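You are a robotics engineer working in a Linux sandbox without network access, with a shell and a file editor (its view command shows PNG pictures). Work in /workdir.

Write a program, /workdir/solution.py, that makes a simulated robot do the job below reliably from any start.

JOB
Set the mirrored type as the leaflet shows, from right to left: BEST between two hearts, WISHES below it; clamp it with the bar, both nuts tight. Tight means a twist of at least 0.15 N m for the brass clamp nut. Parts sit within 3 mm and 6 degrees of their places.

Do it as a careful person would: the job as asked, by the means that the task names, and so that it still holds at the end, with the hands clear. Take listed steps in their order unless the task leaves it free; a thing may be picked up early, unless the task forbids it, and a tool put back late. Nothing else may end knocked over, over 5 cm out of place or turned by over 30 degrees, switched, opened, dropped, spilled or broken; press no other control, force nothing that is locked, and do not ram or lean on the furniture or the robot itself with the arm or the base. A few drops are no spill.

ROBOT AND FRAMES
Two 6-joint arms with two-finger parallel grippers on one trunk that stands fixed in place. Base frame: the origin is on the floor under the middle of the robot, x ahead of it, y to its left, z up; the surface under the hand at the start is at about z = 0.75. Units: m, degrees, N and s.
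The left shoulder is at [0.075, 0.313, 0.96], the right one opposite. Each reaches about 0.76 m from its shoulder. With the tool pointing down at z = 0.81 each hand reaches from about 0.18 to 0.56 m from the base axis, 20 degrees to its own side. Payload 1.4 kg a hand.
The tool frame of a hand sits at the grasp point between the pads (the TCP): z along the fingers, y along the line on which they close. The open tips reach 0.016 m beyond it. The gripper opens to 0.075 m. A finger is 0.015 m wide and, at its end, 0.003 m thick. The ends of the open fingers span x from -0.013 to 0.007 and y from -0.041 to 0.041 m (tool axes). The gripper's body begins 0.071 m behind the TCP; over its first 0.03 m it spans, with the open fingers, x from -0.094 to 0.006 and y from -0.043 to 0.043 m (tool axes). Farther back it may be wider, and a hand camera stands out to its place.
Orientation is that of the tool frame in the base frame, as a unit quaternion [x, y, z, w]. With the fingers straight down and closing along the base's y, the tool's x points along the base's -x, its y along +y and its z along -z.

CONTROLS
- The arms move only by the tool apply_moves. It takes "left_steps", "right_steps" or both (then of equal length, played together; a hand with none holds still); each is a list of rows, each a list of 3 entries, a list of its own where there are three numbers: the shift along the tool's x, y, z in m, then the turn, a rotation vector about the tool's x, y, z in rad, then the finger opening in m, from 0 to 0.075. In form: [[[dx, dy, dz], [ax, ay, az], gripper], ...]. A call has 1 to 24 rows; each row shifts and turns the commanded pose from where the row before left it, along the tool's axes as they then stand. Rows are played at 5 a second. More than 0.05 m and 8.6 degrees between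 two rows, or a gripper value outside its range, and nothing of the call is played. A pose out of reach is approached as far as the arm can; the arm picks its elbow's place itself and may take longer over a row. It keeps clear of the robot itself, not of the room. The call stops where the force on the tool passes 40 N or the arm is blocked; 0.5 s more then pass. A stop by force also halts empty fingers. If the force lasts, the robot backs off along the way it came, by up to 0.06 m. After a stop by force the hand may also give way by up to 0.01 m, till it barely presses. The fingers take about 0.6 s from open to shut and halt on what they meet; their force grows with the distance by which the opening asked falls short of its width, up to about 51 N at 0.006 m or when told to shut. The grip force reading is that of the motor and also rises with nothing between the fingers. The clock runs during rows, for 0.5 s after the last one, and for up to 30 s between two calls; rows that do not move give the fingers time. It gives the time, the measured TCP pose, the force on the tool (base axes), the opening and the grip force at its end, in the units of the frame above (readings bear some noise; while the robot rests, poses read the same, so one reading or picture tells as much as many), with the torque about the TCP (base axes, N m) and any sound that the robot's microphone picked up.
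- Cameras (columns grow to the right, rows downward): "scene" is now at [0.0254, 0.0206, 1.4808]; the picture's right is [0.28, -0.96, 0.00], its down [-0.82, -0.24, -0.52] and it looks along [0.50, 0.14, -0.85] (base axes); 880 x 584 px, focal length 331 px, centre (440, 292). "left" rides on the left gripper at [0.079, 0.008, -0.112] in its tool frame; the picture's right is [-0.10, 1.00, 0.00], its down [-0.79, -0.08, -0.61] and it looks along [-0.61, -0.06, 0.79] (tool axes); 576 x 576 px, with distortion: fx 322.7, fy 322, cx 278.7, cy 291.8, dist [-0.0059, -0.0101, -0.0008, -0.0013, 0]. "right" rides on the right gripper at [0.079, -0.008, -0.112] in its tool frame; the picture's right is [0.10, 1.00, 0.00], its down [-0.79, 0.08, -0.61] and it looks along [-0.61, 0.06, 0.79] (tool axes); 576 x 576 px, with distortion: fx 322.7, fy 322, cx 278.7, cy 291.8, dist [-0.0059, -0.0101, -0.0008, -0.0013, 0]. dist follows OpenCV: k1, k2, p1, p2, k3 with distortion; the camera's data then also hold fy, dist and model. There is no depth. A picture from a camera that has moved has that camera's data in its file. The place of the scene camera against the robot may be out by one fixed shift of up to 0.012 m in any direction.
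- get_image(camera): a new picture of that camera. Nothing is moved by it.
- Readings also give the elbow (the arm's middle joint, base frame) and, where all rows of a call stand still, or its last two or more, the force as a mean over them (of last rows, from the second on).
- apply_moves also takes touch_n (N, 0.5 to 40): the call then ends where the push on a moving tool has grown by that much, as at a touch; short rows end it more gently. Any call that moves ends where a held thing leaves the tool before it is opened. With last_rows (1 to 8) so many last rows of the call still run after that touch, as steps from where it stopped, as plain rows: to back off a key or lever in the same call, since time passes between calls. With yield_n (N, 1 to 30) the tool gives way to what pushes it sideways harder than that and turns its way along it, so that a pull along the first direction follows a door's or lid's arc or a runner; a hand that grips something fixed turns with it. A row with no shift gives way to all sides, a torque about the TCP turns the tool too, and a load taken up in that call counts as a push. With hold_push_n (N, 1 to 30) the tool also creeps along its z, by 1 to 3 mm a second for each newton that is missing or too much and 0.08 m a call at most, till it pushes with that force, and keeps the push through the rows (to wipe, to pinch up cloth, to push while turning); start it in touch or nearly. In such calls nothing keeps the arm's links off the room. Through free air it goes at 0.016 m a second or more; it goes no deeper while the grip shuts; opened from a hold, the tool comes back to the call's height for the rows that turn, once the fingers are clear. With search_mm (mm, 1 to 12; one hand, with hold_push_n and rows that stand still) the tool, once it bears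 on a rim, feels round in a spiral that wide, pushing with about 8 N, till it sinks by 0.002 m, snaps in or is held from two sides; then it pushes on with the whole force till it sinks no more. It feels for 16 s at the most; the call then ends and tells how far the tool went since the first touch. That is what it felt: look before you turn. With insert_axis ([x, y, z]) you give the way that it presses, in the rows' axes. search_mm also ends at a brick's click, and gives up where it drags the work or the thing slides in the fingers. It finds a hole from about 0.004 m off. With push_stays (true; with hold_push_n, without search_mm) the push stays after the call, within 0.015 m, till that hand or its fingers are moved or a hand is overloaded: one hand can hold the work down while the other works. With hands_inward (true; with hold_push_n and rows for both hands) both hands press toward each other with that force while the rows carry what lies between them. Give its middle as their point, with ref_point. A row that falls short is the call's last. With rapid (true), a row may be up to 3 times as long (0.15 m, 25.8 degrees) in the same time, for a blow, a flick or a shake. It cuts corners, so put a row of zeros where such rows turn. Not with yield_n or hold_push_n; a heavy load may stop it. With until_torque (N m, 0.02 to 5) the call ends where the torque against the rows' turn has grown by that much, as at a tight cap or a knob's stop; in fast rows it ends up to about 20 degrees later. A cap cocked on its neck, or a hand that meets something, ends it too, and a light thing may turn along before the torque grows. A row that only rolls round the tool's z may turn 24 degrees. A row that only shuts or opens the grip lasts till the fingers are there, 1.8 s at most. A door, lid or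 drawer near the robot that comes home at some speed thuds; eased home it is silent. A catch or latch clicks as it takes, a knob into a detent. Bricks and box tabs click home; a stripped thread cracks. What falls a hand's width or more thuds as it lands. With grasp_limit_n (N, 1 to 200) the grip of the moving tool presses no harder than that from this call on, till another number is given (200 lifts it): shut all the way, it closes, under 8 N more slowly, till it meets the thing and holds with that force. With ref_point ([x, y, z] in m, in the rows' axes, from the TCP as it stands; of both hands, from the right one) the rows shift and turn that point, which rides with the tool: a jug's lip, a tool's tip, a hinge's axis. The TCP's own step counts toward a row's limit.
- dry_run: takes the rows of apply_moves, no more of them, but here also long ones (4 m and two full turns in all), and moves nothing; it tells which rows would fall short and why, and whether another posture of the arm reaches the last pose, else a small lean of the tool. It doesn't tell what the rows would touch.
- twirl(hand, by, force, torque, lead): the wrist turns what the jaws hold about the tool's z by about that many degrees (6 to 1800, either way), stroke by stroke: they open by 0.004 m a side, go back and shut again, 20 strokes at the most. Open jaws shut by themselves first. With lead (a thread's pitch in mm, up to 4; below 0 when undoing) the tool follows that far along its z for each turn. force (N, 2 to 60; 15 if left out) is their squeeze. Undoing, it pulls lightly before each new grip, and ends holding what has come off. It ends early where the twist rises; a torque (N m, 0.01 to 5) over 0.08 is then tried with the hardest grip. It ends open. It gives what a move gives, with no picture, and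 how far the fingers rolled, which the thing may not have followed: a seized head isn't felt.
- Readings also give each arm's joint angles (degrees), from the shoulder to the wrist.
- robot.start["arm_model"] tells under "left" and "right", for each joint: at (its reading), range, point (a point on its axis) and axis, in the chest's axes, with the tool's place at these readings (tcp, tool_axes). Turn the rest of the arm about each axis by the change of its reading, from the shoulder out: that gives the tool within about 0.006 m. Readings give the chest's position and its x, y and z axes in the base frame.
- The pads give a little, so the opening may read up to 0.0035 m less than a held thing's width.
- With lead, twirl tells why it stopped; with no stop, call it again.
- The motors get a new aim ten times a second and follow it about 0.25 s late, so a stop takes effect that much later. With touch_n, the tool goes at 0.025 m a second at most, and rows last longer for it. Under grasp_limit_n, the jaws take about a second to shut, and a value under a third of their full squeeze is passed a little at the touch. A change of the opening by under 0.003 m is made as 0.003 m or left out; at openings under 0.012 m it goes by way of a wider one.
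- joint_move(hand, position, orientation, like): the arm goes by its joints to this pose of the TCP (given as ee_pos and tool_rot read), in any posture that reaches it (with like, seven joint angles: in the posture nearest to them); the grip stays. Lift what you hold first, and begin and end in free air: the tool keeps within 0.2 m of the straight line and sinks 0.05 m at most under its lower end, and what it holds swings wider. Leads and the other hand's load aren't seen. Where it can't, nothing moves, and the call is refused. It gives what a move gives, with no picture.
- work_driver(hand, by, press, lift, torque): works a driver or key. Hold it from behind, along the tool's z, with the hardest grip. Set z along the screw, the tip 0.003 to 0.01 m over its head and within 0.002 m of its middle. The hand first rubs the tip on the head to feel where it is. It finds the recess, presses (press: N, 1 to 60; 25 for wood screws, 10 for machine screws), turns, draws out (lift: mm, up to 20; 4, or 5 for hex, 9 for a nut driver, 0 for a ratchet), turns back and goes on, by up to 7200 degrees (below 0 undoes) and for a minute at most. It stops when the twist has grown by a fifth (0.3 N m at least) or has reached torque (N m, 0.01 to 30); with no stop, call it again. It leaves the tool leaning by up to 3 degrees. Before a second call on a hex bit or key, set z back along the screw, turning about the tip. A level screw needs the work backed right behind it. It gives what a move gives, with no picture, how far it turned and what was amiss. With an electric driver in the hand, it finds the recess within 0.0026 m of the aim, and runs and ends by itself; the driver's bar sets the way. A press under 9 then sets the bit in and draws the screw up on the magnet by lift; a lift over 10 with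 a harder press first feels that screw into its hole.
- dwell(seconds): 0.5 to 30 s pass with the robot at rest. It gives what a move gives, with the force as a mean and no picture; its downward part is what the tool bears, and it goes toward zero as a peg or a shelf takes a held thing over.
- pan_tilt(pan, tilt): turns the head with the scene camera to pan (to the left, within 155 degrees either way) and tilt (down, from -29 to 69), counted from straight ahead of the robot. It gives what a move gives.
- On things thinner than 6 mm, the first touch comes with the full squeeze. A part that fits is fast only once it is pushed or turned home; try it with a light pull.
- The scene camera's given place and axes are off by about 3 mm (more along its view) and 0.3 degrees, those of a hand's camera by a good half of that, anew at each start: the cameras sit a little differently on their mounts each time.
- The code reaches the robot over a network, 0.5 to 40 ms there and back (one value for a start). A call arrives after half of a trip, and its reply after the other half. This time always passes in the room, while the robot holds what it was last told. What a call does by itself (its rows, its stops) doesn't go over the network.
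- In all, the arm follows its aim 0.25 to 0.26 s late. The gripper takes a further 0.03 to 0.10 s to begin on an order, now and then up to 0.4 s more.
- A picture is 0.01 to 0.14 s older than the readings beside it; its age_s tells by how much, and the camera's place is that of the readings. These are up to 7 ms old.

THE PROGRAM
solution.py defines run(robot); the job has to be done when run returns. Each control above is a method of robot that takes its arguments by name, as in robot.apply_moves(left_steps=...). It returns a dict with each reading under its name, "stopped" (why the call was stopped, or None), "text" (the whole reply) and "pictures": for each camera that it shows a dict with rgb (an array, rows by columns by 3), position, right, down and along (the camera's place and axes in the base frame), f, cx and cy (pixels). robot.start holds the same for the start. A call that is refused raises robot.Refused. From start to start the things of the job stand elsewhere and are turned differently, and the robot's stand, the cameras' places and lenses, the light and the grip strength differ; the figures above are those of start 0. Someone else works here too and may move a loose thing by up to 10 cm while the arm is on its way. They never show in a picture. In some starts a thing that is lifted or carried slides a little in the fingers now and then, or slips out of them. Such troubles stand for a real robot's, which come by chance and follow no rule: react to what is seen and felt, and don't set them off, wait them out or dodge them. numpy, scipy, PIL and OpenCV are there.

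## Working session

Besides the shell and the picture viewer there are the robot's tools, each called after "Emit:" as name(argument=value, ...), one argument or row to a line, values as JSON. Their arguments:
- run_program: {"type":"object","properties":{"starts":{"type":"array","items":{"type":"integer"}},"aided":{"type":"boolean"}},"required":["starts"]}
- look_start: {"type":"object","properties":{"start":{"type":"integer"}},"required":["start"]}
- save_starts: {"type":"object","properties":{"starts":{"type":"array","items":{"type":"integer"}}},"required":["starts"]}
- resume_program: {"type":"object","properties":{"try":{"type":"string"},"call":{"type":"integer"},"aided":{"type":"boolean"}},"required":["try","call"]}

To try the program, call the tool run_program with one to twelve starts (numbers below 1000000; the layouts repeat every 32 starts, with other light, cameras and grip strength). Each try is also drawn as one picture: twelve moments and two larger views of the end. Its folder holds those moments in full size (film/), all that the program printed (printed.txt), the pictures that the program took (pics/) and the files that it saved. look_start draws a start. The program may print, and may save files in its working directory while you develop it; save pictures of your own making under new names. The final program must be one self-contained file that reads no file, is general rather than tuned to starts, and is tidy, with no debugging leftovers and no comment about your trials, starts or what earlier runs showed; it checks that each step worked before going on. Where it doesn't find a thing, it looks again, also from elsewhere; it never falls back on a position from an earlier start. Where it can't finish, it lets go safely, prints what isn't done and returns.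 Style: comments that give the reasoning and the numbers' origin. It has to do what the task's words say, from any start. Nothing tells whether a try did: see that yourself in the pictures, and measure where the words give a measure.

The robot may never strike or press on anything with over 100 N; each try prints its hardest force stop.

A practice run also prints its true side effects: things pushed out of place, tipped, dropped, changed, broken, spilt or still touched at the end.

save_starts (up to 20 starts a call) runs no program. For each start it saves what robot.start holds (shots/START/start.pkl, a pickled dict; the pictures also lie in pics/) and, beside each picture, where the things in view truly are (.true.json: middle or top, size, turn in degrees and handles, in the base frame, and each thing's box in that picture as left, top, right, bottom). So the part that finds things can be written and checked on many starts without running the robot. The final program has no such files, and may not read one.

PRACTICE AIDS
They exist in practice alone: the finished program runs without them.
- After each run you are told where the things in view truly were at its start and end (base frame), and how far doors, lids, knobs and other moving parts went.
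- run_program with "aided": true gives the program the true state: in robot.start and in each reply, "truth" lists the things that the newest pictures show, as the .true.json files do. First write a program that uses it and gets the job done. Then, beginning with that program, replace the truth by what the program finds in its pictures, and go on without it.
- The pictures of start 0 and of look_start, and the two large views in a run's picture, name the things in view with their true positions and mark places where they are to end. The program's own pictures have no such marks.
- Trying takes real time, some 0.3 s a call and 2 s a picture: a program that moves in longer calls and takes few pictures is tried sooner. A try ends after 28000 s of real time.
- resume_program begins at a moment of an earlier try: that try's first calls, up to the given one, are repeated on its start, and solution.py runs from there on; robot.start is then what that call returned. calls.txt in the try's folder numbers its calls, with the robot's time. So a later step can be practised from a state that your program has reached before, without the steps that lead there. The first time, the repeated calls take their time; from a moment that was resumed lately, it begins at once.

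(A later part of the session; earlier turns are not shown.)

```bash
cd /workdir && cat src/j_find.py src/n_bar.py
```

```text
# ---------------------------------------------------------------- finding parts in pictures

REACH_PX = 4.0      # an edge this far from the model's no longer counts
BORDER = 50         # pixels round the maps, so that a shifted model may hang over


def trace(view):
    """Gives the view its sharp edges, and for 8 directions a map of the nearness (0 to 255) of one."""
    if view.nearness is not None:
        return
    weighted = view.channels[..., :2] * np.float32([1.0, 0.85])
    gx, gy = (cv2.Sobel(weighted, cv2.CV_32F, *d, scale=0.125) for d in ((1, 0), (0, 1)))
    size = np.hypot(gx, gy)
    # A shadow's slope stays when it is blurred; a real edge's falls to half.
    sharp = size - np.hypot(cv2.GaussianBlur(gx, (0, 0), 2.0), cv2.GaussianBlur(gy, (0, 0), 2.0))
    warm = sharp[..., 1] > sharp[..., 0]
    gx, gy, sharp = (np.where(warm, a[..., 1], a[..., 0]) for a in (gx, gy, sharp))
    grain = np.median(np.abs(sharp[view.free > 0])) * np.maximum(1.0, 90 / view.smooth[..., 1])
    view.edges = (cv2.Canny((gx * 4000).astype(np.int16), (gy * 4000).astype(np.int16), 60, 120, L2gradient=True) > 0) \
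        & (sharp > 0.004 + 2.0 * grain) & (view.free > 0)
    direction = np.arctan2(gy, gx) / (np.pi / 8)
    maps = []
    for k in range(8):
        far = cv2.distanceTransform((~(view.edges & (np.abs((direction - k + 4) % 8 - 4) < 1.1))).astype(np.uint8), cv2.DIST_L2, 3)
        maps.append(np.where(view.free > 0, 255 * np.maximum(0, 1 - far / REACH_PX), UNKNOWN).astype(np.uint8))
    view.nearness = np.pad(maps, ((0, 0), (BORDER, BORDER), (BORDER, BORDER)), constant_values=UNKNOWN)


UNKNOWN = 100      # what a hidden edge counts: more than bare wood, less than a match


def nearness(view, points, tangents, shifts):
    """The nearness of a like edge for each point and each shift in whole pixels."""
    px = view.project(points)
    along = view.project(points + 0.2 * MM * tangents) - px
    bins = np.rint(np.arctan2(along[:, 1], along[:, 0]) / (np.pi / 8) + 4).astype(int) % 8
    _, h, w = view.nearness.shape
    x, y = np.clip(np.rint(px).astype(int) + BORDER, 0, [w - 1, h - 1]).T
    return view.nearness.take(((bins * h + y) * w + x)[:, None] + (shifts[:, 1] * w + shifts[:, 0]), mode="clip")


def square(reach, step):
    line = np.arange(-int(reach / step + 1e-6), int(reach / step + 1e-6) + 1) * step
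    return np.stack(np.meshgrid(line, line), -1).reshape(-1, 2)


def sweep(views, kind, poses, moves):
    """How well the kind's outline fits in each of the poses, shifted by each of the moves."""
    total, count, middle = np.zeros((len(poses), len(moves))), np.zeros(len(poses)), poses[:, :3, 3].mean(0)
    for view in views:
        eyes = np.einsum("nij,ni->nj", poses[:, :3, :3], view.camera[:3, 3] - poses[:, :3, 3])
        which, edge = np.nonzero(kind.visible(kind.coarse, eyes[:, None]))
        points, tangents = (np.einsum("nij,nj->ni", poses[which, :3, :3], kind.coarse[edge, k:k + 3]) for k in (0, 3))
        shifts = np.rint(view.project(middle + moves) - view.project(middle)).astype(int)
        values = nearness(view, points + poses[which, :3, 3], tangents, shifts)
        total += np.add.reduceat(values, np.searchsorted(which, np.arange(len(poses))), dtype=np.uint16)
        count += np.bincount(which, minlength=len(poses))
    return total / count[:, None] / 255


# The face is sampled 7 mm beyond the letter: cut off by a poor pose, a T would read as I and an E as F.
FACE_STEP = 0.5 * MM
FACE_LINE = (np.arange(68) - 33.5) * FACE_STEP
FACE = np.stack(np.broadcast_arrays(FACE_LINE[:, None], FACE_LINE[None, :], 14.6 * MM), -1)
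LETTER = np.s_[16:-16, 16:-16]      # the part of it that has to be in sight


def letter_template(outlines):
    sheet = np.full((42 * 8, 38 * 8), 255, np.uint8)      # 21 by 19 mm of the face, drawn 8 times as fine
    cv2.fillPoly(sheet, [np.rint(o[:, 1::-1] / FACE_STEP * 8 + [151.5, 167.5]).astype(np.int32) for o in outlines], 0)
    return cv2.GaussianBlur(cv2.resize(sheet, (38, 42), interpolation=cv2.INTER_AREA).astype(np.float32), (0, 0), 1.1)


TEMPLATES = {name: letter_template(outlines) for name, outlines in OUTLINES.items()}


def letter_match(face, glyph):
    """The match at shifts of a quarter step, fine enough for the H, whose crossbar is 0.3 mm off its middle."""
    return cv2.resize(cv2.matchTemplate(face, TEMPLATES[glyph], cv2.TM_CCOEFF_NORMED), None, fx=4, fy=4, interpolation=cv2.INTER_CUBIC)


def read_letter(T, views):
    """The glyph, its match (1 is perfect), the pose with the glyph the right way up, and the weight of
    the evidence; the weight is 0 where no view shows the face. Seen at under 24 degrees, a W blurs into a heart."""
    names, matches, weight = list(TEMPLATES), np.zeros((2, len(TEMPLATES))), 0.0
    for view in views:
        sight = apply(inv(T), view.camera[:3, 3]) - EZ * LETTER_TOP * MM
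        px = view.project(apply(T, FACE))
        if unit(sight)[2] > 0.4 and view.sees(px[LETTER], 1).mean() > 0.95:
            face = view.sample(view.smooth[..., 1], px)
            trust = (unit(sight)[2] * 0.2 / np.linalg.norm(sight)) ** 2
            matches += trust * np.array([[letter_match(image, name).max() for name in names] for image in (face, face[::-1, ::-1].copy())])
            weight += trust
    turned, best = np.unravel_index(matches.argmax(), matches.shape)
    return names[best], matches.max() / max(weight, 1e-6), T @ HALF_TURN if turned else T, weight


def relief(T, view):
    """How far, in percent, the brightness on this face of a nut strays from an even slope between its
    hole and its rim, wherever within 4 mm that is least. The plain face mostly has under 2, the collar
    3 to 20, by where the light comes from."""
    spokes = np.array([ring(radius, 5, 60)[:, :3] for radius in np.arange(5, 9.6, 0.25)])
    light = np.log(view.sample(view.smooth[..., 1], view.project(apply(T, spokes + (square(4.2 * MM, 0.7 * MM) @ [EX, EY])[:, None, None]))))
    light = sum(np.roll(light, k, 2) for k in range(-3, 4)) / 7
    return 100 * np.percentile(np.abs((light[:, :-8] + light[:, 8:]) / 2 - light[:, 4:-4]).max(1), 75, axis=1).min()


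def read_face(nut, view):
    """Turns the nut's frame over if this close view shows that its collar is on the other side."""
    eye = apply(inv(nut.pose), view.camera[:3, 3])
    T = nut.pose if eye[2] > 0 else nut.pose @ FLIP
    if abs(unit(eye)[2]) > 0.45 and view.sees(view.project(apply(T, ring(9, 5, 12)[:, :3]))).all():
        dbg('   relief %.1f' % relief(T, view), eye[2] > 0, nut.evidence)
        nut.pose = nut.pose @ nut.weigh(np.sign(eye[2]) * np.clip(3 * np.log(3.5 / relief(T, view)), -4, 4))


def support(part, views):
    """How well the views bear the part out, from 0 to 1: the share of its edges that show. Each view
    may be off by 2 pixels."""
    total, count, shifts = 0.0, 0.0, square(2, 1)
    for view in views:
        edges = part.edges(apply(inv(part.pose), view.camera[:3, 3]))
        edges = edges[view.sees(view.project(apply(part.pose, edges[:, :3])))]
        if len(edges) < 25:
            continue
        values = nearness(view, apply(part.pose, edges[:, :3]), edges[:, 3:6] @ part.pose[:3, :3].T, shifts) / 255
        shares = np.clip(2.2 * values - 0.9, 0, 1).mean(0)
        total, count = total + shares.max() * len(edges), count + len(edges)
    return total / (count + 8)


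def slid(views, T, reach=12):
    """A bar's pose, moved lengthwise by up to reach mm to where its ends fit best."""
    along = np.arange(-reach, reach + 0.1, 0.5)
    poses = np.array([T @ pose(pos=y * MM * EY) for y in along])
    return poses[np.argmax(sweep(views, Bar, poses, np.zeros((1, 3)))[:, 0] - 0.0005 * np.abs(along))]


def refine(part, views, sigma=loose(3, 8), radii=(4, 3, 2)):
    """Fits the part's pose, reads a block's letter, and returns the support."""
    prior = part.pose
    part.pose = fit_pose(views, part.edges, part.pose, sigma, radii)[0]
    if isinstance(part, Bar):
        part.pose = fit_pose(views, part.edges, slid(views, part.pose), sigma, (3, 2))[0]
    if isinstance(part, Block):
        glyph, match, T, weight = read_letter(part.pose, views)
        # Right readings match by 0.9 or so, wrong ones by up to 0.76.
        if weight > max(0.1, 1.2 * part.evidence) and match > 0.77:
            part.glyph, part.evidence = glyph, weight
            part.pose = fit_pose(views, part.edges, T, sigma, (3, 2), prior=prior @ inv(part.pose) @ T)[0]
        elif weight > 0.5 and match < 0.7:
            return support(part, views) - 0.15
    return support(part, views)


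def plain_floor(world, point):
    """The floor's height, or None where a part could lean on a step."""
    floors = world.floor(point + square(0.012, 0.012) @ [EX, EY])
    return None if np.ptp(floors) else floors[0]


def settled(part, world):
    """The part's pose, made to lie exactly in a stance that it is near. A nut's tilt may show 15
    degrees off, so it counts only beside a step."""
    T, within = part.pose.copy(), 8
    if isinstance(part, Nut):      # it looks the same in any turn about its axis, so x is made level
        x = unit(np.cross(EZ, T[:3, 2]) + 1e-3 * np.cross(T[:3, 1], T[:3, 2]))
        T[:3, :3] = np.stack([x, np.cross(T[:3, 2], x), T[:3, 2]], 1)
        T = T @ FLIP if T[2, 2] < 0 and not part.evidence else T      # till a close view shows its collar
        within = 20 if plain_floor(world, T[:3, 3]) else 8
    for (stance, _), mirror in itertools.product(part.stances, SIGNS):
        level = stance[2] * [*mirror[:2], 1]
        if T[2, :3] @ level > np.cos(np.radians(within)):
            T[:3, :3] = T[:3, :3] @ rotation(np.cross(level, T[2, :3]))
    return T


def resting(kind, R, spot, floor):
    return pose(R, [spot[0], spot[1], floor - (kind.hull @ R[2]).min()])


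def resting_poses(kind, world, spot, reach, step=10):
    """How a part of this kind can lie near the spot: flat, or leaning on an edge."""
    x, y, _ = apply(inv(world.chase), spot)
    beyond = {(-1, 0): -0.065 - x, (1, 0): x - 0.125, (0, 1): y - 0.33, (0, -1): -0.33 - y}
    floors = [(z, np.eye(3)) for z in np.unique(world.floor(spot + square(0.7 * reach, 0.7 * reach) @ [EX, EY]))]
    for out, gap in beyond.items():
        if gap == max(beyond.values()) and abs(gap - 0.012) < reach:
            axis = world.chase[:3, :3] @ np.cross(EZ, [*out, 0])
            floors += [(DESK_Z, about(axis, tilt)) for tilt in ((23,) if kind is Block else (25, 47))]
    if (np.abs([x, y]) < CHASE_HALF).all():      # with one edge in a pocket, or on the type
        floors += [(CHASE_Z - 5 * MM, world.chase[:3, :3] @ about(sign * axis, 20) @ world.chase[:3, :3].T)
                   for axis in (EX, EY) for sign in (1, -1)]
    poses = []
    for (z, lean), (stance, period) in itertools.product(floors, kind.stances):
        for yaw in range(0, max(period, 1), step):
            R = lean @ about(EZ, yaw) @ stance
            poses.append(resting(kind, R, spot, z))
    return np.array(poses)


def showing(views, spot, most=4):
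    """The views that show the spot's surroundings, the most complete and nearest first."""
    around = spot + np.column_stack([square(0.02, 0.01), np.zeros(25)])
    seen = [(view.sees(view.project(around)).mean(), np.linalg.norm(view.camera[:3, 3] - spot), view) for view in views]
    return [view for share, away, view in sorted(seen, key=lambda s: s[1] / (s[0] + 0.01) ** 2) if share > 0.6 and away < 0.42][:most]


def reread(block, views, world):
    """Corrects a letter that these views, two or more, show to be another."""
    views, trial = showing(views, block.pose[:3, 3]), copy.copy(block)
    trial.glyph, trial.evidence = None, 0.0
    for view in views:
        trace(view)
    if len(views) > 1 and refine(trial, views) > 0.55 and trial.glyph not in (None, block.glyph):
        dbg('   reread', block.name, trial.name)
        block.pose, block.glyph, block.evidence = settled(trial, world), trial.glyph, trial.evidence


def warmth(part, views):
    """The colour that the part shows. Wood and brass are warm; patterns in the carpet or the paper aren't."""
    inner = apply(part.pose, 0.7 * part.hull)
    return np.median([np.percentile(np.log(view.sample(view.smooth, view.project(inner))) @ MIX[:, 1], 60) for view in views])


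def identify(views, world, spot, kinds=(Block, Nut), reach=0.018):
    """The part that fits best near the spot, and its support."""
    views, best = showing(views, spot), (0.0, None)
    moves = np.column_stack([square(reach, 2 * MM), np.zeros(len(square(reach, 2 * MM)))])
    for kind in kinds if views else ():
        poses = resting_poses(kind, world, spot, reach)
        scores = sweep(views, kind, poses, moves)
        tried = []
        for k in np.argsort(-scores.max(1)):
            T = shifted(poses[k], moves[scores[k].argmax()])
            if scores[k].max() < max(0.42, scores.max() - 0.1) or len(tried) == (6 if kind is Block else 2):
                break
            if all(min(angle(T, other), angle(T @ HALF_TURN, other)) > 13 or distance(T, other) > 6 * MM for other in tried):
                tried.append(T)
                part = kind(T)
                part.screens = world.type_boxes
                merit = refine(part, views) * (warmth(part, views) > kind.warmth)
                best = max(best, (merit, part), key=lambda b: b[0])
    return best


def clutter(view, world, parts):
    """The length of unexplained edge per area round each pixel, in 1/pixel."""
    trace(view)
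    clean = view.without(world.scenery)
    # The chase is grey but for its arrow, so what is warmer in colour there lies on it.
    top = view.without(placed(world.chase, [box((-44, -124, -1), (44, 124, 0))]), 0).free < view.free
    if top.any():
        warm = np.log(view.smooth[top]) @ MIX[:, 1]
        top[top] = warm > np.percentile(warm, 10) + 0.4
        clean.free |= cv2.dilate(top.astype(np.uint8), np.ones((7, 7), np.uint8)) & view.free
        clean.hide(apply(world.chase, ARROW), 6)
    for part in parts:
        clean.hide(apply(part.pose, part.hull), 5)
    for line in world.lines:
        local = apply(inv(view.camera), line)
        cv2.polylines(clean.free, [np.rint(view.pixels(local[local[:, 2] > 0.03])).astype(np.int32)], False, 0, 9)
    return cv2.GaussianBlur((view.edges * clean.free).astype(np.float32), (0, 0), 11)


def discover(views, world, spots, log=None):
    """Adds to the world the parts that the views show near these spots."""
    cells = np.unique(np.rint((spots[:, None, :2] + square(0.02, 0.004)).reshape(-1, 2) / 0.004), axis=0) * 0.004
    cells = cells @ [EX, EY]
    cells = cells[apply(inv(world.chase), cells)[:, 0] > DESK_FRONT + 0.008]
    cells[:, 2] = np.maximum(world.floor(cells) + 0.009, DESK_Z + 0.018)
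    pixels = [view.project(cells) for view in views]
    ranges = np.array([np.linalg.norm(cells - view.camera[:3, 3], axis=1) for view in views])
    seen = np.array([view.sees(px, 10) for view, px in zip(views, pixels)]) & (ranges < 0.42)
    untried, found, busy = np.ones(len(cells), bool), [], None
    for _ in range(40):
        if busy is None:
            busy = np.array([view.sample(clutter(view, world, world.parts), px) * view.focal[0] for view, px in zip(views, pixels)])
            busy = (np.sqrt(busy / ranges * MM) * seen).sum(0) ** 2 / (seen.sum(0) + 0.2) ** 2
        best = np.argmax(busy * untried)
        if busy[best] * untried[best] < 0.03:
            break
        merit, part = identify(views, world, cells[best])
        apart = part is not None and all(distance(part.pose, other.pose) > 0.016 for other in world.parts)
        if log is not None: log.append((busy[best], cells[best], merit, part, apart))
        if merit > 0.55 and apart:
            part.pose = settled(part, world)
            lying = resting(part, part.pose[:3, :3], part.pose[:3, 3], plain_floor(world, part.pose[:3, 3]) or 0.0)
            part.pose = lying if distance(lying, part.pose) < 4.5 * MM else part.pose
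            part.merit = merit - 0.1 * sum(distance(part.pose, doubt) < 0.012 for doubt in world.doubts)
            world.parts.append(part)
            found.append(part)
            busy = None
        untried &= np.linalg.norm(cells - cells[best], axis=1) > 0.014
    return found
# ---------------------------------------------------------------- the bar
# It is held near one end. That end's hole goes over its stud first, whose tapered tip finds it from
# 1.7 mm off. As the bar is then levelled, the rows of type lead the other hole to its stud.

STUD_HEIGHT = (STUD_TOP_Z - CHASE_Z) / MM
NEAR_HOLE = np.array([0, STUD_Y / MM - BAR_GRIP, -4]) * MM
BAR_SEAT = 2                                           # mm; its underside lies on the blocks' feet


def spot_bar(view, world):
    """Where the head's camera may show the bar, a dark red strip: the pixels of its two ends."""
    outline = rectangle(11 * MM, 120 * MM, 0)
    edges = np.concatenate([edge_points(outline, kind, 10 * MM) for kind in (DARKER, REDDER)])
    guesses = [world.chase @ pose(about(EZ, yaw), [x, y, 0]) for x in (-0.14, -0.02, 0.1) for y in np.arange(-0.24, 0.25, 0.12)
               for yaw in range(0, 180, 3)]
    T = search_picture(view, guesses, 26, lambda eye: edges)[0]
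    return view.project(apply(T, [[0, 0.12, 0], [0, -0.12, 0]]))


def bar_between(a, b):
    along = unit(a - b)
    across = unit(np.cross(along, EZ))
    return pose(np.stack([across, along, np.cross(across, along)], 1), (a + b) / 2 + along * BAR_GRIP * MM)


def fit_bar(views, world, starts):
    """The bar that fits these close views best, with its support as its merit."""
    views = [view.without([one for part in world.parts for one in part.boxes if one[0][2, 3] > starts[0][2, 3]]) for view in views]
    for view in views:
        trace(view)
    # The head's camera may have it a centimetre aside, where the board's edge would pass for one of its own.
    poses = np.array([T @ pose(about(EZ, turn), [aside * MM, 0, 0]) for T in starts for turn in (-2, -1, 0, 1, 2) for aside in range(-14, 15, 2)])
    scores = sweep(views, Bar, poses, np.zeros((1, 3)))[:, 0].reshape(len(starts), -1)
    bars = [Bar(T) for T in (*starts, *poses.reshape(len(starts), -1, 4, 4)[np.arange(len(starts)), scores.argmax(1)])]
    for bar in bars:
        bar.pose = fit_pose(views, bar.edges, bar.pose, loose(8, 4), (10, 7, 5, 3, 2))[0]
    bar = max(bars, key=lambda bar: support(bar, views))
    bar.pose = slid(views, bar.pose, 40)
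    bar.merit = refine(bar, views)
    # If it lies level, its height is known better from what it lies on: the rests, the board or the desk.
    ends = apply(bar.pose, [[0, 0, 0], OTHER_END[:3, 3]])
    for z in (CHASE_Z, BOARD_Z + 4 * MM, DESK_Z + 4 * MM):
        if np.abs(ends[:, 2] - z).max() < 4 * MM:
            bar.pose = bar_between(*(ends * [1, 1, 0] + z * EZ))
            bar.merit = refine(bar, views, loose((3, 3, 0.1), (0.05, 0.05, 2)))
    return bar


def over_studs(side, height, tilt=0.0, aside=(0, 0), twist=0.0):
    """The bar's pose in the chase's frame: the nearer hole so many mm over the chase's top and beside
    the stud on this side, and the far end raised by tilt degrees."""
    R = about(EZ, twist + 90 * (1 - side)) @ about(EX, -tilt)
    return pose(R, np.array([aside[0], side * STUD_Y / MM + aside[1], height]) * MM - R @ NEAR_HOLE)


def laying_costs(hands, world, bar):
    """Of each grip for laying the bar. The last 4 mm it may fall, if the fingers meet the chase."""
    seats = [world.chase @ over_studs(side, BAR_SEAT + 4) for side in (1, -1)]
    costs = np.min([grip_costs(hands, world, bar, T, 6 * MM) for T in seats], 0)
    return costs + 1.5 * obliqueness(hands[0], seats[0] @ GRIPS[Bar].tools) ** 2


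def next_aim(missed):
    """Where to come down next, in mm beside a stud, after missing it at these places: the likeliest
    spot, as the pictures give the aim only to about 2 mm."""
    places = square(7, 0.5)

    def finds(at):
        return np.exp(-((places - at) ** 2).sum(-1) / 1.7 ** 2)

    chance = np.exp(-0.5 * ((places / 2.0) ** 2).sum(1)) * np.prod([1 - 0.85 * finds(at) for at in missed], 0)
    return places[np.argmax(finds(places[:, None]) @ chance)]


def lay_bar(hand, world):
    bar = hand.part
    side = min((1, -1), key=lambda s: strain(hand, (world.chase @ over_studs(s, BAR_SEAT) @ hand.grip)[None])[0])

    def tool(*where):
        return world.seen @ over_studs(side, *where) @ hand.grip

    def pressing(push, *where):
        return hand.bearing(tool(*where), apply(world.seen @ over_studs(side, *where), NEAR_HOLE), -push * EZ)

    def hole():
        return apply(inv(world.seen) @ hand.pose @ inv(hand.grip), NEAR_HOLE) / MM - [0, side * STUD_Y / MM, 0]

    def note_(tag):
        rel = inv(world.seen) @ hand.pose @ inv(hand.grip)
        dbg('   ' + tag, (apply(rel, NEAR_HOLE) - [0, side * STUD_Y, 0]) * 1000, (apply(rel @ OTHER_END, NEAR_HOLE) + [0, side * STUD_Y, 0]) * 1000, np.degrees(rotvec(over_studs(side, 0)[:3, :3].T @ rel[:3, :3])), hand.opening, truth(hand, 'bar'))

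    hand.travel(tool(STUD_HEIGHT + 22, 8), world)
    missed = []
    for _ in range(12):
        aside = next_aim(missed)
        for height in (15, 9):
            hand.steer(tool(STUD_HEIGHT + height, 8, aside))
        view = hand.look()
        dbg('   held', check_held(hand, view, world))
        see_chase(view, world, hand)
        hand.steer(tool(STUD_HEIGHT + 3, 8, aside))
        note_('hover')
        hand.play([pressing(push, height, 8, aside) for push, height in ((0, 22), (0, 20), (0.5, 18), (1, 17), (2, 16), (2, 16))])
        note_('land')
        feel_range(hand, max(0.0, hole()[2] - STUD_HEIGHT - 0.5))
        missed.append(hole()[:2])
        if hole()[2] < STUD_HEIGHT - 1.5:
            # The hand stays where the stud has drawn it, as a side load would turn the bar onto a row.
            aside = hole()[:2]
            hand.play([pressing(2, max(BAR_SEAT, 2 * tilt), tilt, aside) for tilt in (*np.arange(7, 0, -0.5), 0, 0)])
            note_('level')
            hand.play([pressing(4, BAR_SEAT, tilt, aside, twist) for tilt, twist in ((-1, 1.5), (-1, -1.5), (-1, 0), (0, 0), (0, 0))])
            note_('press')
            if hole()[2] < STUD_HEIGHT / 2 + 2:      # what is left, it falls once it is let go
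                break
        hand.go(hand.biased(tool(STUD_HEIGHT + 22, 8)), shift=0.01)
    else:
        raise Failure("the bar didn't go over its stud")
    bar.pose, bar.home = world.chase @ over_studs(side, BAR_SEAT), True
    world.parts.append(bar)
    let_go(hand, hand.width, 6 * MM)
```

```bash
cd /workdir && cat src/m_type.py src/y_job.py src/z_run.py
```

```text
# ---------------------------------------------------------------- setting the type
# A pocket is only 0.35 mm a side larger than a block's foot, less than the arm can be steered to. So
# the block comes down tilted, with one corner first and some millimetres inside the pocket. It is
# pushed into the pocket's corner, set upright and pressed home. That corner is the near left one:
# the block then leans away from those already set.

SEAT = 9.5 * MM                                        # a set block's middle over the chase's top
CORNER = np.array([-FOOT_HALF, WIDTH_HALF, -15]) * MM
LETTER_PLAY = 1.6                                      # mm; a set letter shows no farther from its place
INSIDE = np.array([4.5, 4.5])                          # mm; along y it may just brush the next block


def seat(k):
    return pose(pos=POCKETS[k] + SEAT * EZ)


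def full_tilt(world, k):
    """Degrees about x and y. With these the corner sinks 3.5 mm before the foot meets the far rims.
    The 4 mm to a block on the left leave room for less."""
    return np.array([7 if k % 6 < 5 and k + 1 in world.type else 12, 9])


def cornered(k, inside, height, tilt, twist=0.0):
    """A block's pose in the chase's frame: its leading corner so many mm inside of its place and over
    the chase's top."""
    R = about(EZ, twist) @ about(EX, -tilt[0]) @ about(EY, -tilt[1])
    corner = POCKETS[k] + CORNER * [1, 1, 0] + np.array([inside[0], -inside[1], height]) * MM
    return pose(R, corner - R @ CORNER)


def setting_costs(hands, world, part, k):
    """Of each grip for setting the block in pocket k; an I may go in either way round."""
    grips, options = GRIPS[Block], []
    across = grips.widths == Block.jaws[0].width * MM      # only across the body is there room for the fingers
    for turn in (np.eye(4), HALF_TURN)[:1 + (part.glyph in ("I", None))]:
        T, besides = world.chase @ seat(k) @ turn, np.full(grips.costs.shape, np.inf)
        # The fingers widen toward the hand, and 3 mm off they would come down on the next block.
        spare = finger_room(T @ grips.tools[across], (2 * BODY_HALF - 6) * MM, world.type_boxes) / MM
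        besides[across] = np.where(spare > 1.5, np.clip((4 - spare) / 3, 0, 1), np.inf)
        # Tilted and sunk into the pocket, a hand that leans may come down on the chase.
        tilted, open_to = world.chase @ cornered(k, INSIDE, -5, full_tilt(world, k)) @ turn @ grips.tools, np.isfinite(besides)
        besides[open_to] += 0.3 * np.maximum(0, -world.clearance(tilted[open_to], 2 * BODY_HALF * MM, [part], limit=0.007) / MM)
        # Upright, the hand only has to rise till the fingers are off the block.
        options.append(grip_costs(hands, world, part, T, 6 * MM, besides, rise=20 * MM)
                       + 0.5 * np.array([strain(hand, tilted, 64) for hand in hands]) + 1.2 * obliqueness(hands[0], tilted) ** 6)
    return np.min(options, 0)


def see_chase(view, world, hand):
    """Updates world.seen to what this view shows, and tells whether it showed the chase."""
    filled = list(world.type)
    bodies = [one for k in filled for one in placed(seat(k), Block.shape)]
    bare = chase_edges(2.5 * MM, filled)

    def edges(eye):
        found = [bare(eye)]
        for k in filled:
            block = Block(None)
            block.glyph = TEXT[k]
            own = block.edges(eye - seat(k)[:3, 3])
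            found.append(own[own[:, 2] > 0] + np.append(seat(k)[:3, 3], np.zeros(4)))
        found = np.concatenate(found)
        return found[in_sight(found[:, :3], eye, bodies)] if bodies else found

    hidden = world.studs + [one for part in world.parts if not (part.home and isinstance(part, Block)) for one in part.boxes]
    if hand.part is not None:
        hidden += placed(view.tool @ inv(hand.grip), hand.part.shape)
    view, fits = view.without(hidden), []
    # From close by, the fit's radius of 6 pixels is only 2 mm.
    for shift in sorted(square(4 * MM, 4 * MM) @ [EX, EY], key=np.linalg.norm):
        fits.append(fit_pose([view], edges, shifted(world.seen, shift), loose((3, 3, 1.5), 0.4), (6, 4, 3, 2, 2), world.seen))
        if fits[-1][1] > 0.75:
            break
    T, share, count = max(fits, key=lambda f: f[1])
    dbg('   chase', (T - world.chase)[:3, 3] * 1000, '%.2f' % share, count, len(fits))
    if share > 0.5 and count > 40:
        world.seen = T
    return world.seen is T


def letter_miss(view, T, glyph):
    """How far, in mm, the letter shows from where the pose T puts it; nan where it is hidden."""
    px = view.project(apply(T, FACE))
    if not view.sees(px[LETTER], 1).all():
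        return np.nan
    match = letter_match(view.sample(view.smooth[..., 1], px), glyph)
    peak = np.unravel_index(match.argmax(), match.shape) - (np.array(match.shape) - 1) / 2
    return np.hypot(*peak) * FACE_STEP / 4 / MM if match.max() > 0.65 else 9.0


def aligned(views, world, hand):
    """The views that show the chase, with their cameras put so that all show it at one place."""
    kept = [(view, inv(world.seen) @ view.camera) for view in views if see_chase(view, world, hand)]
    for view, camera in kept:
        view.camera = world.seen @ camera
    return [view for view, _ in kept]


def type_misses(views, world):
    """By pocket. Seen from 30 degrees aside, a block that stands on the rim shows 3.5 mm off."""
    misses = {k: [letter_miss(view, world.seen @ seat(k), TEXT[k]) for view in views] for k in world.type}
    misses = {k: np.nanmedian(seen) for k, seen in misses.items() if np.isfinite(seen).any()}
    dbg('   misses', ' '.join('%d:%.1f' % m for m in misses.items()))
    return misses


def find_displaced(views, world, block):
    """Looks near its pocket for a block that may stand on the rim, lean in it or sit in the next one.
    Between its neighbours only its upper half shows. Returns the support; the block is home if no
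    other pose fits clearly better than its seat."""
    home = world.seen @ seat(block.pocket)
    views = showing(views, home[:3, 3], 6)
    if not views:
        return 0.0
    for view in views:
        trace(view)
    upper = copy.copy(block)
    upper.coarse = np.concatenate([Block.coarse[Block.coarse[:, 2] > 0], LETTER_EDGES[block.glyph][::2]])
    poses = np.array([resting(Block, home[:3, :3] @ about(EZ, turn) @ about(EX, roll) @ about(EY, pitch), home[:3, 3], home[2, 3] - 15 * MM)
                      for turn in (-20, -10, 0, 10, 20) for roll in range(-36, 37, 9) for pitch in range(-20, 21, 10)])
    moves = np.array([(x, y, z) for x, y in square(27, 1.5) if abs(x) < 13 for z in (0, 3, 6)]) * MM
    scores = sweep(views, upper, poses, moves)
    trials = []
    for start, sigma in [(home, loose(0.7, 1))] + [(shifted(poses[k], moves[scores[k].argmax()]), loose(2, 6))
                                                   for k in np.argsort(-scores.max(1))[:8]]:
        trial = copy.copy(block)
        trial.pose, trial.screens = start, world.type_boxes
        trial.pose = fit_pose(views, trial.edges, start, sigma, (4, 3, 2))[0]
        glyph, _, _, weight = read_letter(trial.pose, views)
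        same = glyph == block.glyph or weight < 0.2
        trials.append((same * (support(trial, views) + (0 if trials else 0.06)), trial.pose))
    merit, T = max(trials, key=lambda trial: trial[0])
    block.home = merit > 0.5 and T is trials[0][1]
    block.pose = block.pose if block.home else T
    return merit


# Rows of the push into the corner: force in N, and the corner's aim. Wood on steel has a friction of
# about 1, so a slanting push would stick at the first wall: it goes left first, then toward the robot.
CORNER_PUSH = [((0, 1.5, -3), (4.5, 3)), ((0, 3, -3), (4.5, 0.5)), ((0, 4.5, -3), (4.5, -2)), ((-1, 6, -3), (3.5, -3)),
               ((-2.5, 4.5, -3), (2, -2)), ((-4, 3, -3), (0, -1)), ((-5.5, 2, -3), (-2, 0)), ((-6, 2, -3), (-3, 0)),
               ((-4.5, 4.5, -3), (-1, -1)), ((-4, 4, -3), (0, 0))]
# Rows that set it upright and press it home: force, the corner's height, share of the tilt, twist.
RIGHTING = [((-3, 3, -3), -4, 0.8, 0), ((-3, 3, -3), -4, 0.6, 0), ((-3, 3, -3), -4, 0.4, 0), ((-3, 3, -3), -5, 0.25, 0),
            ((-2, 2, -4), -5, 0.1, 0), ((-1, 1, -6), -6, 0, 0), ((0, 0, -8), -6, 0, 2), ((0, 0, -8), -6, 0, -2),
            ((0, 0, -10), -6, 0, 0), ((0, 0, -10), -6, 0, 0)] + [((0, 0, -3), -6, 0, 0)] * 3


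def set_block(hand, world, k):
    part, tilt = hand.part, full_tilt(world, k)
    if part.glyph == "I":
        tools = np.array([world.chase @ cornered(k, INSIDE, 0, tilt) @ turn @ hand.grip for turn in (np.eye(4), HALF_TURN)])
        costs = strain(hand, tools, 64) + crowding(world, lifted(tools, 4 * MM), hand.width, part)
        hand.grip = HALF_TURN @ hand.grip if costs[1] < costs[0] else hand.grip

    def tool(inside, height):
        return world.seen @ cornered(k, inside, height, tilt) @ hand.grip

    def pressing(force, inside, height, share=1.0, twist=0.0):
        block = world.seen @ cornered(k, inside, height, share * tilt, twist)
        point = apply(block, CORNER * ([1, 1, 1] if share else [0, 0, 1]))
        return hand.bearing(block @ hand.grip, point, world.seen[:3, :3] @ force)

    def corner():
        return (apply(inv(world.seen) @ hand.pose @ inv(hand.grip), CORNER) - POCKETS[k] - CORNER * [1, 1, 0]) / MM

    hand.travel(tool((2, 0), 32), world)
    for aside in ((0, 0), (0, 2), (2, 0), (0, -2), (-1.5, 0)):
        view = hand.look()
        merit = check_held(hand, view, world)
        see_chase(view, world, hand)
        inside = INSIDE + aside
        # It passes the top of its neighbour, 24 mm high, without coming closer to it.
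        hand.steer(tool(inside * [1, 0], 24))
        for where, height in ((inside * [1, 0.2], 13), (inside, 4)):
            if hand.steer(tool(where, height)) > 6 * MM:
                raise Failure(f"something was in the way of the {part.name}")
        dbg('   hover', '%.2f' % merit, (inv(tool(inside, 4)) @ hand.pose)[:3, 3] * 1000)
        note(hand, 'above', world.seen, k)
        hand.play([pressing((0, 0, 0), inside, height) for height in (1, -2, -4, -6, -6.5)])
        note(hand, 'land', world.seen, k)
        if corner()[2] < 0:
            hand.play([pressing(force, where, -3.5) for force, where in CORNER_PUSH])
            note(hand, 'corner', world.seen, k)
            hand.play([pressing(force, (0, 0), *rest) for force, *rest in RIGHTING])
            note(hand, 'press', world.seen, k)
            view = hand.look()
            see_chase(view, world, hand)
            merit = check_held(hand, view, world)
            off = (inv(world.seen @ seat(k)) @ view.tool @ inv(hand.grip))[:3, 3] / MM
            dbg('   verdict', '%.1f' % corner()[2], off, '%.1f %.2f' % (np.hypot(*off[:2]), merit))
            # On the rim it would stand 6 mm higher, and the next pocket is 24 mm away.
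            if off[2] < 2.8 and np.hypot(*off[:2]) < 6:
                break
        # Straight up, and clear of the next block, which friction would lift out.
        here = hand.biased(hand.pose)
        clear = shifted(here, np.clip(-corner()[1] - 1, 0, 4) * MM * EY + 3 * MM * EZ)
        hand.play(hand.line(hand.aim, here) + hand.line(here, clear, 0.003) + hand.line(clear, shifted(clear, 0.03 * EZ), 0.008))
        hand.go(hand.biased(tool((2, 0), 32)))
    else:
        raise Failure(f"the {part.name} didn't go into its pocket")
    part.pose, part.pocket, part.home = world.chase @ seat(k), k, True
    world.parts.append(part)
    let_go(hand, hand.width, 6 * MM)
# ---------------------------------------------------------------- the job

class Missing(Failure):
    """A part hasn't turned up in any search."""


def anywhere(part):
    """The costs of going home for a part that only has to get out of the way."""
    return np.zeros((len(HANDS),) + GRIPS[type(part)].costs.shape)


class Job:
    def __init__(self, robot):
        self.robot, self.world = robot, None
        self.hands = [Hand(robot, name) for name in HANDS]
        self.busy = None
        self.unsure = False                   # whether something has gone wrong since the studs were seen
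        self.searches = 0                     # of the whole desk
        self.tried = collections.Counter()    # how often a hand has taken a block to a pocket

    def use(self, hand):
        """Only one arm is over the desk's middle at a time."""
        for other in self.hands:
            if other is not hand:
                other.park(self.world)
        if hand is not None and hand is not self.busy:
            hand.reply = max((one.reply for one in self.hands), key=lambda reply: reply["clock"])
            hand.resync()
        self.busy = hand

    def prepare(self):
        for hand in self.hands:
            hand.play(hand.swing(hand.q, hand.joints(hand.parking)[0]))
            hand.parked = True
        self.world = World(find_chase(self.robot))
        for hand in self.hands:
            self.use(hand)
            calibrate(hand, self.world)

    def look_at(self, spots, most):
        """Views of these spots, each taken with the arm on its side."""
        views, middle = [], self.world.chase[1, 3] / 2
        self.world.unseen = placed(self.world.chase, [box((-250, -420, -50), (190, 420, 22))])
        try:
            for hand in sorted(self.hands, key=lambda h: h.parked):
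                own = spots[(spots[:, 1] - middle) * hand.side >= 0]
                if len(own) > 0.2 * len(spots):
                    self.use(hand)
                    hand.tag = 'survey'
                    views += look_over(hand, self.world, own, most=most)
        finally:
            self.world.unseen = []
        return views

    def search(self, spots, most=12):
        views = self.look_at(spots, most)
        for part in self.world.parts:
            if isinstance(part, Block) and not part.home:
                reread(part, views, self.world)
        found = discover(views, self.world, spots)
        dbg('   found', [(p.name, '%.2f' % p.merit, ((inv(self.world.chase) @ p.pose)[:2, 3] * 1000).round().astype(int).tolist()) for p in found])
        return found

    def search_desk(self):
        """The first search leaves out the chase, and each one the leaflet."""
        spots = desk_grid(self.world.chase, (-0.23, 0.16), (-0.39, 0.39))
        x, y, _ = apply(inv(self.world.chase), spots).T
        self.searches += 1
        self.search(spots[((x < 0.11) | (y < 0.17)) & ((np.abs(x) > 0.06) | (np.abs(y) > 0.13) | (self.searches > 1))])

    def search_near(self, point):
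        """Someone may have moved a thing by 10 cm, and a dropped one rolls about as far."""
        x, y, _ = apply(inv(self.world.chase), point)
        self.search(desk_grid(self.world.chase, (max(x - 0.12, -0.24), min(x + 0.12, 0.17)), (y - 0.12, y + 0.12)), most=5)

    def loose(self, kind, glyph=None):
        """The parts that may be the wanted one: unread blocks are stood up till the letter shows.
        Where there is none, or only a doubtful one, the desk is searched again."""
        while True:
            parts = [part for part in self.world.parts if isinstance(part, kind) and not part.home]
            sure = [part for part in parts if part.merit > 0.45]
            for some in (sure, parts)[:1 + (self.searches > 3)]:
                wanted = [part for part in some if part.glyph == glyph] or [part for part in some if part.glyph is None]
                if wanted:
                    return wanted
            if self.searches > 5:
                raise Missing(f"no {glyph or kind.__name__.lower()} was found")
            self.search_desk()

    def search_bar(self):
        """The head's camera shows roughly where it is, and a hand's camera how it lies."""
        for pan, tilt in HEAD_AIMS:
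            self.use(None)
            self.robot.pan_tilt(pan=pan, tilt=tilt)
            overview = View(self.robot.get_image(camera="scene")["pictures"]["scene"])
            ends = spot_bar(overview, self.world)
            # Each end may lie on the desk, on the board, on the rests or on the type.
            options = [[overview.on_plane(end, CHASE_Z + z * MM) for z in (0, -17, -8, 28)] for end in ends]
            bar = fit_bar(self.look_at(np.linspace(options[0][0], options[1][0], 9), 4), self.world,
                          [bar_between(a, b) for a, b in itertools.product(*options)])
            dbg('   bar %.2f' % bar.merit, (inv(self.world.chase) @ bar.pose)[:3, 3] * 1000, bar.pose[:3, 1], bar.pose[:3, 2])
            if bar.merit > 0.5:
                self.world.parts.append(bar)
                return bar
        raise Failure("the bar was not found")

    def recover(self, failure):
        """Frees the busy hand and finds out where the part in question is now."""
        hand, lost, where, self.unsure = self.busy, None, None, True
        over_chase = hand is not None and self.world.floor(hand.pose[:3, 3]) > BOARD_Z
        if isinstance(failure, Lost):
            lost, where = failure.part, failure.part.pose[:3, 3]
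            self.world.parts.remove(lost)
            self.world.doubts.append(lost.pose)
        if hand is not None:
            if hand.part is not None and not hand.holding:
                lost, where, hand.part = hand.part, hand.pose[:3, 3], None
            if hand.part is None and hand.gap == 0:
                hand.play([max(hand.opening, 0.02) + SLACK])
            if hand.pose[2, 3] < CHASE_Z + 0.06:
                hand.go(lifted(hand.aim, HOVER), shift=0.015)
            if hand.part is not None:
                put_down(set_aside(hand, self.world), self.world)
        if over_chase:      # blocks may have been pushed out of their pockets, or something may lie there
            self.proofread()
            self.search(apply(self.world.chase, POCKETS), 4)
        if lost is not None and not isinstance(lost, Bar):
            self.search_near(where)

    def attempt(self, step, moves, failures=8):
        """Repeats a step till it reports that it is done, or has had so many moves or failures."""
        for _ in range(moves):
            try:
                if step():
                    return
            except Changed as changed:
                dbg('   changed:', changed)
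            except Failure as failure:
                failures -= 1
                if failures < 0 or isinstance(failure, Missing):
                    raise
                for _ in range(3):
                    dbg('   FAIL:', failure)
                    try:
                        self.recover(failure)
                        break
                    except Failure as again:
                        failure = again
        raise Failure("it took too many moves")

    def bring(self, parts, homing, direct=True):
        """Makes the best next move with one of these parts. Returns the hand if it now holds the part
        ready to go home, or None after a stopover."""
        moves = [(plan(self.hands, self.world, part, homing(part), direct), part) for part in parts]
        move, part = min(moves, key=lambda m: m[0].cost + 10 * max(0.0, 0.65 - m[1].merit))
        if not np.isfinite(move.cost):
            raise Lost(part, "is out of reach")
        C = self.world.chase
        dbg('##', part.name, move.hand.name, 'cost %.2f' % move.cost, 'at', ((inv(C) @ part.pose)[:3, 3] * 1000).round(), 'up', part.pose[2, :3], 'z', (part.pose @ move.approach)[2, :3], 'w %.1f' % (move.width * 1000), 'home' if move.stopover is None else ('stop', ((inv(C) @ move.stopover)[:2, 3] * 1000).round(), move.release[2, :3]), 't=%d' % max(h.reply['clock'] for h in self.hands))
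        self.use(move.hand)
        move.hand.tag = 'take'
        take(move, self.world, part)
        dbg('   took %.2f' % part.merit, (inv(move.hand.grip) @ move.grip)[:3, 3] * 1000, '%.1f' % angle(move.hand.grip, move.grip), move.hand.opening)
        if move.stopover is None:
            return move.hand
        move.hand.tag = 'put'
        put_down(move, self.world)
        dbg('   put', part.name, '%.2f' % part.merit, (part.pose - move.stopover)[:3, 3] * 1000, '%.1f' % angle(part.pose, move.stopover))
        return None

    # ---- the steps; each call makes one move and tells whether the step is done

    def fetch(self):
        """Parts behind the board can't be reached past the set type, so they come to the front first."""
        later = copy.copy(self.world)
        later.behind = later.behind + [one for k in range(12) for one in placed(later.chase @ seat(k), Block.shape)]
        for part in self.world.parts:
            wanted = not isinstance(part, Bar) and part.glyph in TEXT + [None] and part.merit > 0.6
            if wanted and apply(inv(later.chase), part.pose[:3, 3])[0] > CHASE_HALF[0]:
                now, then = (grip_costs(self.hands, world, part, part.pose).min() for world in (self.world, later))
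                if np.isfinite(now) and then > now + 0.3:
                    self.bring([part], anywhere, direct=False)
                    return False
        return True

    def clear(self):
        """Takes off the chase what has fallen onto it or has left its pocket."""
        for part in self.world.parts:
            place = apply(inv(self.world.chase) @ part.pose, part.middle)
            if not part.home and (np.abs(place[:2]) < CHASE_HALF).all():
                self.bring([part], anywhere, direct=False)
                return False
        return True

    def fill(self):
        """Sets the first block that is missing; in the end all are looked over once more."""
        if not self.clear():
            return False
        empty = [k for k in range(12) if k not in self.world.type]
        if not empty:
            return self.proofread()
        k = empty[0]
        tried = np.array([1.5 * self.tried[hand, k] for hand in self.hands]).reshape(-1, 1, 1, 1)
        hand = self.bring(self.loose(Block, TEXT[k]), lambda part: setting_costs(self.hands, self.world, part, k) + tried)
        if hand is not None:
            hand.tag = 'set%d' % k
            self.tried[hand, k] += 1
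            set_block(hand, self.world, k)
            hand.tag = 'proof'
            hand.travel(shifted(hand.aim, 0.015 * EZ - 0.11 * EX), self.world)
            misses = type_misses(aligned([hand.look()], self.world, hand), self.world)
            dbg('   SET', k, truth_of(hand, self.world.chase, k))
            if k not in misses or max(misses.values()) > LETTER_PLAY:
                self.proofread()
            checkpoint(self, 'fill%d' % k)
        return False

    def proofread(self):
        """Looks at the type from several sides, and tells whether all of it sits in its pockets.
        A block that doesn't is loose again."""
        world = self.world
        views = aligned(self.look_at(apply(world.chase, POCKETS)[list(world.type)], 4), world, self.busy) if world.type else []
        doubtful = [world.type[k] for k, miss in type_misses(views, world).items() if miss > LETTER_PLAY]
        for block in doubtful:
            block.home = False
        for block in doubtful:
            block.merit = find_displaced(views, world, block)
            home = world.seen @ seat(block.pocket)
            dbg('   displaced', block.name, block.pocket, '%.2f' % block.merit, (inv(home) @ block.pose)[:3, 3] * 1000, np.degrees(rotvec((inv(home) @ block.pose)[:3, :3])))
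        gone = [block for block in doubtful if block.merit <= 0.5]
        world.parts = [part for part in world.parts if part not in gone]
        if gone:
            self.search_near(np.mean([block.pose[:3, 3] for block in gone], 0))
        return all(block.home for block in doubtful)

    def clamp(self):
        bar = next((part for part in self.world.parts if isinstance(part, Bar)), None) or self.search_bar()
        if bar.home:
            return self.check_bar(bar)
        if len(self.world.type) < len(TEXT):      # a bar that falls may knock a block out
            self.set_type()
            return False
        costs = []
        for _ in range(2):
            bar.pose = bar.pose @ OTHER_END
            costs.append((grip_costs(self.hands, self.world, bar, bar.pose) + laying_costs(self.hands, self.world, bar)).min())
        bar.pose = bar.pose @ OTHER_END if costs[0] < costs[1] else bar.pose
        hand = self.bring([bar], lambda part: laying_costs(self.hands, self.world, part))
        if hand is not None:
            hand.tag = 'bar'
            lay_bar(hand, self.world)
        return False

    def check_bar(self, bar):
        """An end that has stayed on its stud's tip lies 19 mm too high."""
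        self.world.parts.remove(bar)
        views = self.look_at(apply(self.world.chase, [[0, y * STUD_Y, 0] for y in (-1, -0.8, 0.8, 1)]), 2)
        starts = [self.world.chase @ over_studs(side, BAR_SEAT, tilt) for side, tilt in ((1, 0), (1, 5), (-1, 5))]
        seen = fit_bar(views, self.world, starts)
        ends = apply(inv(self.world.chase) @ seen.pose, [NEAR_HOLE, apply(OTHER_END, NEAR_HOLE)]) / MM
        dbg('   bar check %.2f' % seen.merit, ends.ravel(), truth(self.busy, 'bar'))
        if seen.merit > 0.4 and ends[:, 2].max() < BAR_SEAT + 8 and np.abs(np.abs(ends[:, :2]) - [0, STUD_Y / MM]).max() < 5:
            self.world.parts.append(bar)
            return True
        if seen.merit > 0.5:
            self.world.parts.append(seen)
        return False

    def nut_on(self, side):
        """The nut on this stud, if any. A nut that has left the fingers may well sit on its thread."""
        stud = self.world.chase @ on_stud(side, NUT_CAUGHT)
        near = [part for part in self.world.parts if isinstance(part, Nut) and distance(part.pose, stud) < 0.03]
        known = next((nut for nut in near if nut.home), None)
        if known is not None or not self.unsure:
            return known
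        views = aligned(self.look_at(apply(stud, ring(15, 1, 6)[:, :3]), 3), self.world, self.busy)
        if not views:
            raise Failure("the stud couldn't be seen")
        nut = see_nut(views, self.world, side)
        if nut is not None:
            self.world.parts = [part for part in self.world.parts if part not in near] + [nut]
        return nut

    def screw(self, side, tight):
        """One nut alone would lever the bar up on the other side, so the first is only run down at first."""
        nut = self.nut_on(side)
        if nut is not None and not nut.home:
            self.bring([nut], anywhere, direct=False)
            return False
        self.unsure = False
        if nut is None:
            hand = self.bring(self.loose(Nut), lambda part: starting_costs(self.hands, self.world, part, side))
            if hand is not None:
                hand.tag = 'nut'
                start_nut(hand, self.world, side)
            return False
        if nut.twist < TIGHT:
            hand, grip, length = choose_strokes(self.hands, self.world, nut)
            dbg('## turn', side, hand.name, length, grip[:3, 2], grip[:3, 3] * 1000, 't=%d' % max(h.reply['clock'] for h in self.hands))
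            self.use(hand)
            hand.tag = 'turn'
            nut.height = max(nut.height, NUT_SEAT - 1)
            turn_nut(hand, self.world, nut, grip, length, NUT_SEAT + (-3 if tight else 0.4))
        if nut.twist < 0.8 * TIGHT and (tight or nut.height > NUT_SEAT + 0.5):
            raise Lost(nut, "doesn't get tight")
        nut.twists = ()      # the other nut may yet take its load off
        return True

    # ---- the job's parts

    def survey(self):
        self.search_bar()
        self.search_desk()
        self.attempt(self.fetch, 14)

    def set_type(self):
        self.attempt(self.fill, 90, 25)

    def lay_bar(self):
        self.attempt(self.clamp, 20)

    def tighten(self):
        for side, tight in ((-1, False), (1, True), (-1, True)):
            self.attempt(lambda: self.screw(side, tight), 35, 10)

    def finish(self):
        """Puts down what is still held and takes both hands out of the way."""
        if self.world is not None:
            if self.busy is not None and (self.busy.part is not None or self.busy.gap == 0):
                self.recover(None)
            self.use(None)
def run(robot):
    job = Job(robot)
    steps = [("finding the chase", job.prepare), ("finding the parts", job.survey), ("setting the type", job.set_type),
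             ("laying the bar", job.lay_bar), ("tightening the nuts", job.tighten)]
    try:
        while steps:
            steps[0][1]()
            steps.pop(0)
        print("The type is set and clamped, and both nuts are tight.")
    except (Failure, robot.Refused) as failure:
        print(f"Not done: {', '.join(name for name, _ in steps)} ({failure}).")
    try:
        job.finish()
    except (Failure, robot.Refused) as failure:
        print(f"Not done: clearing the hands ({failure}).")
```

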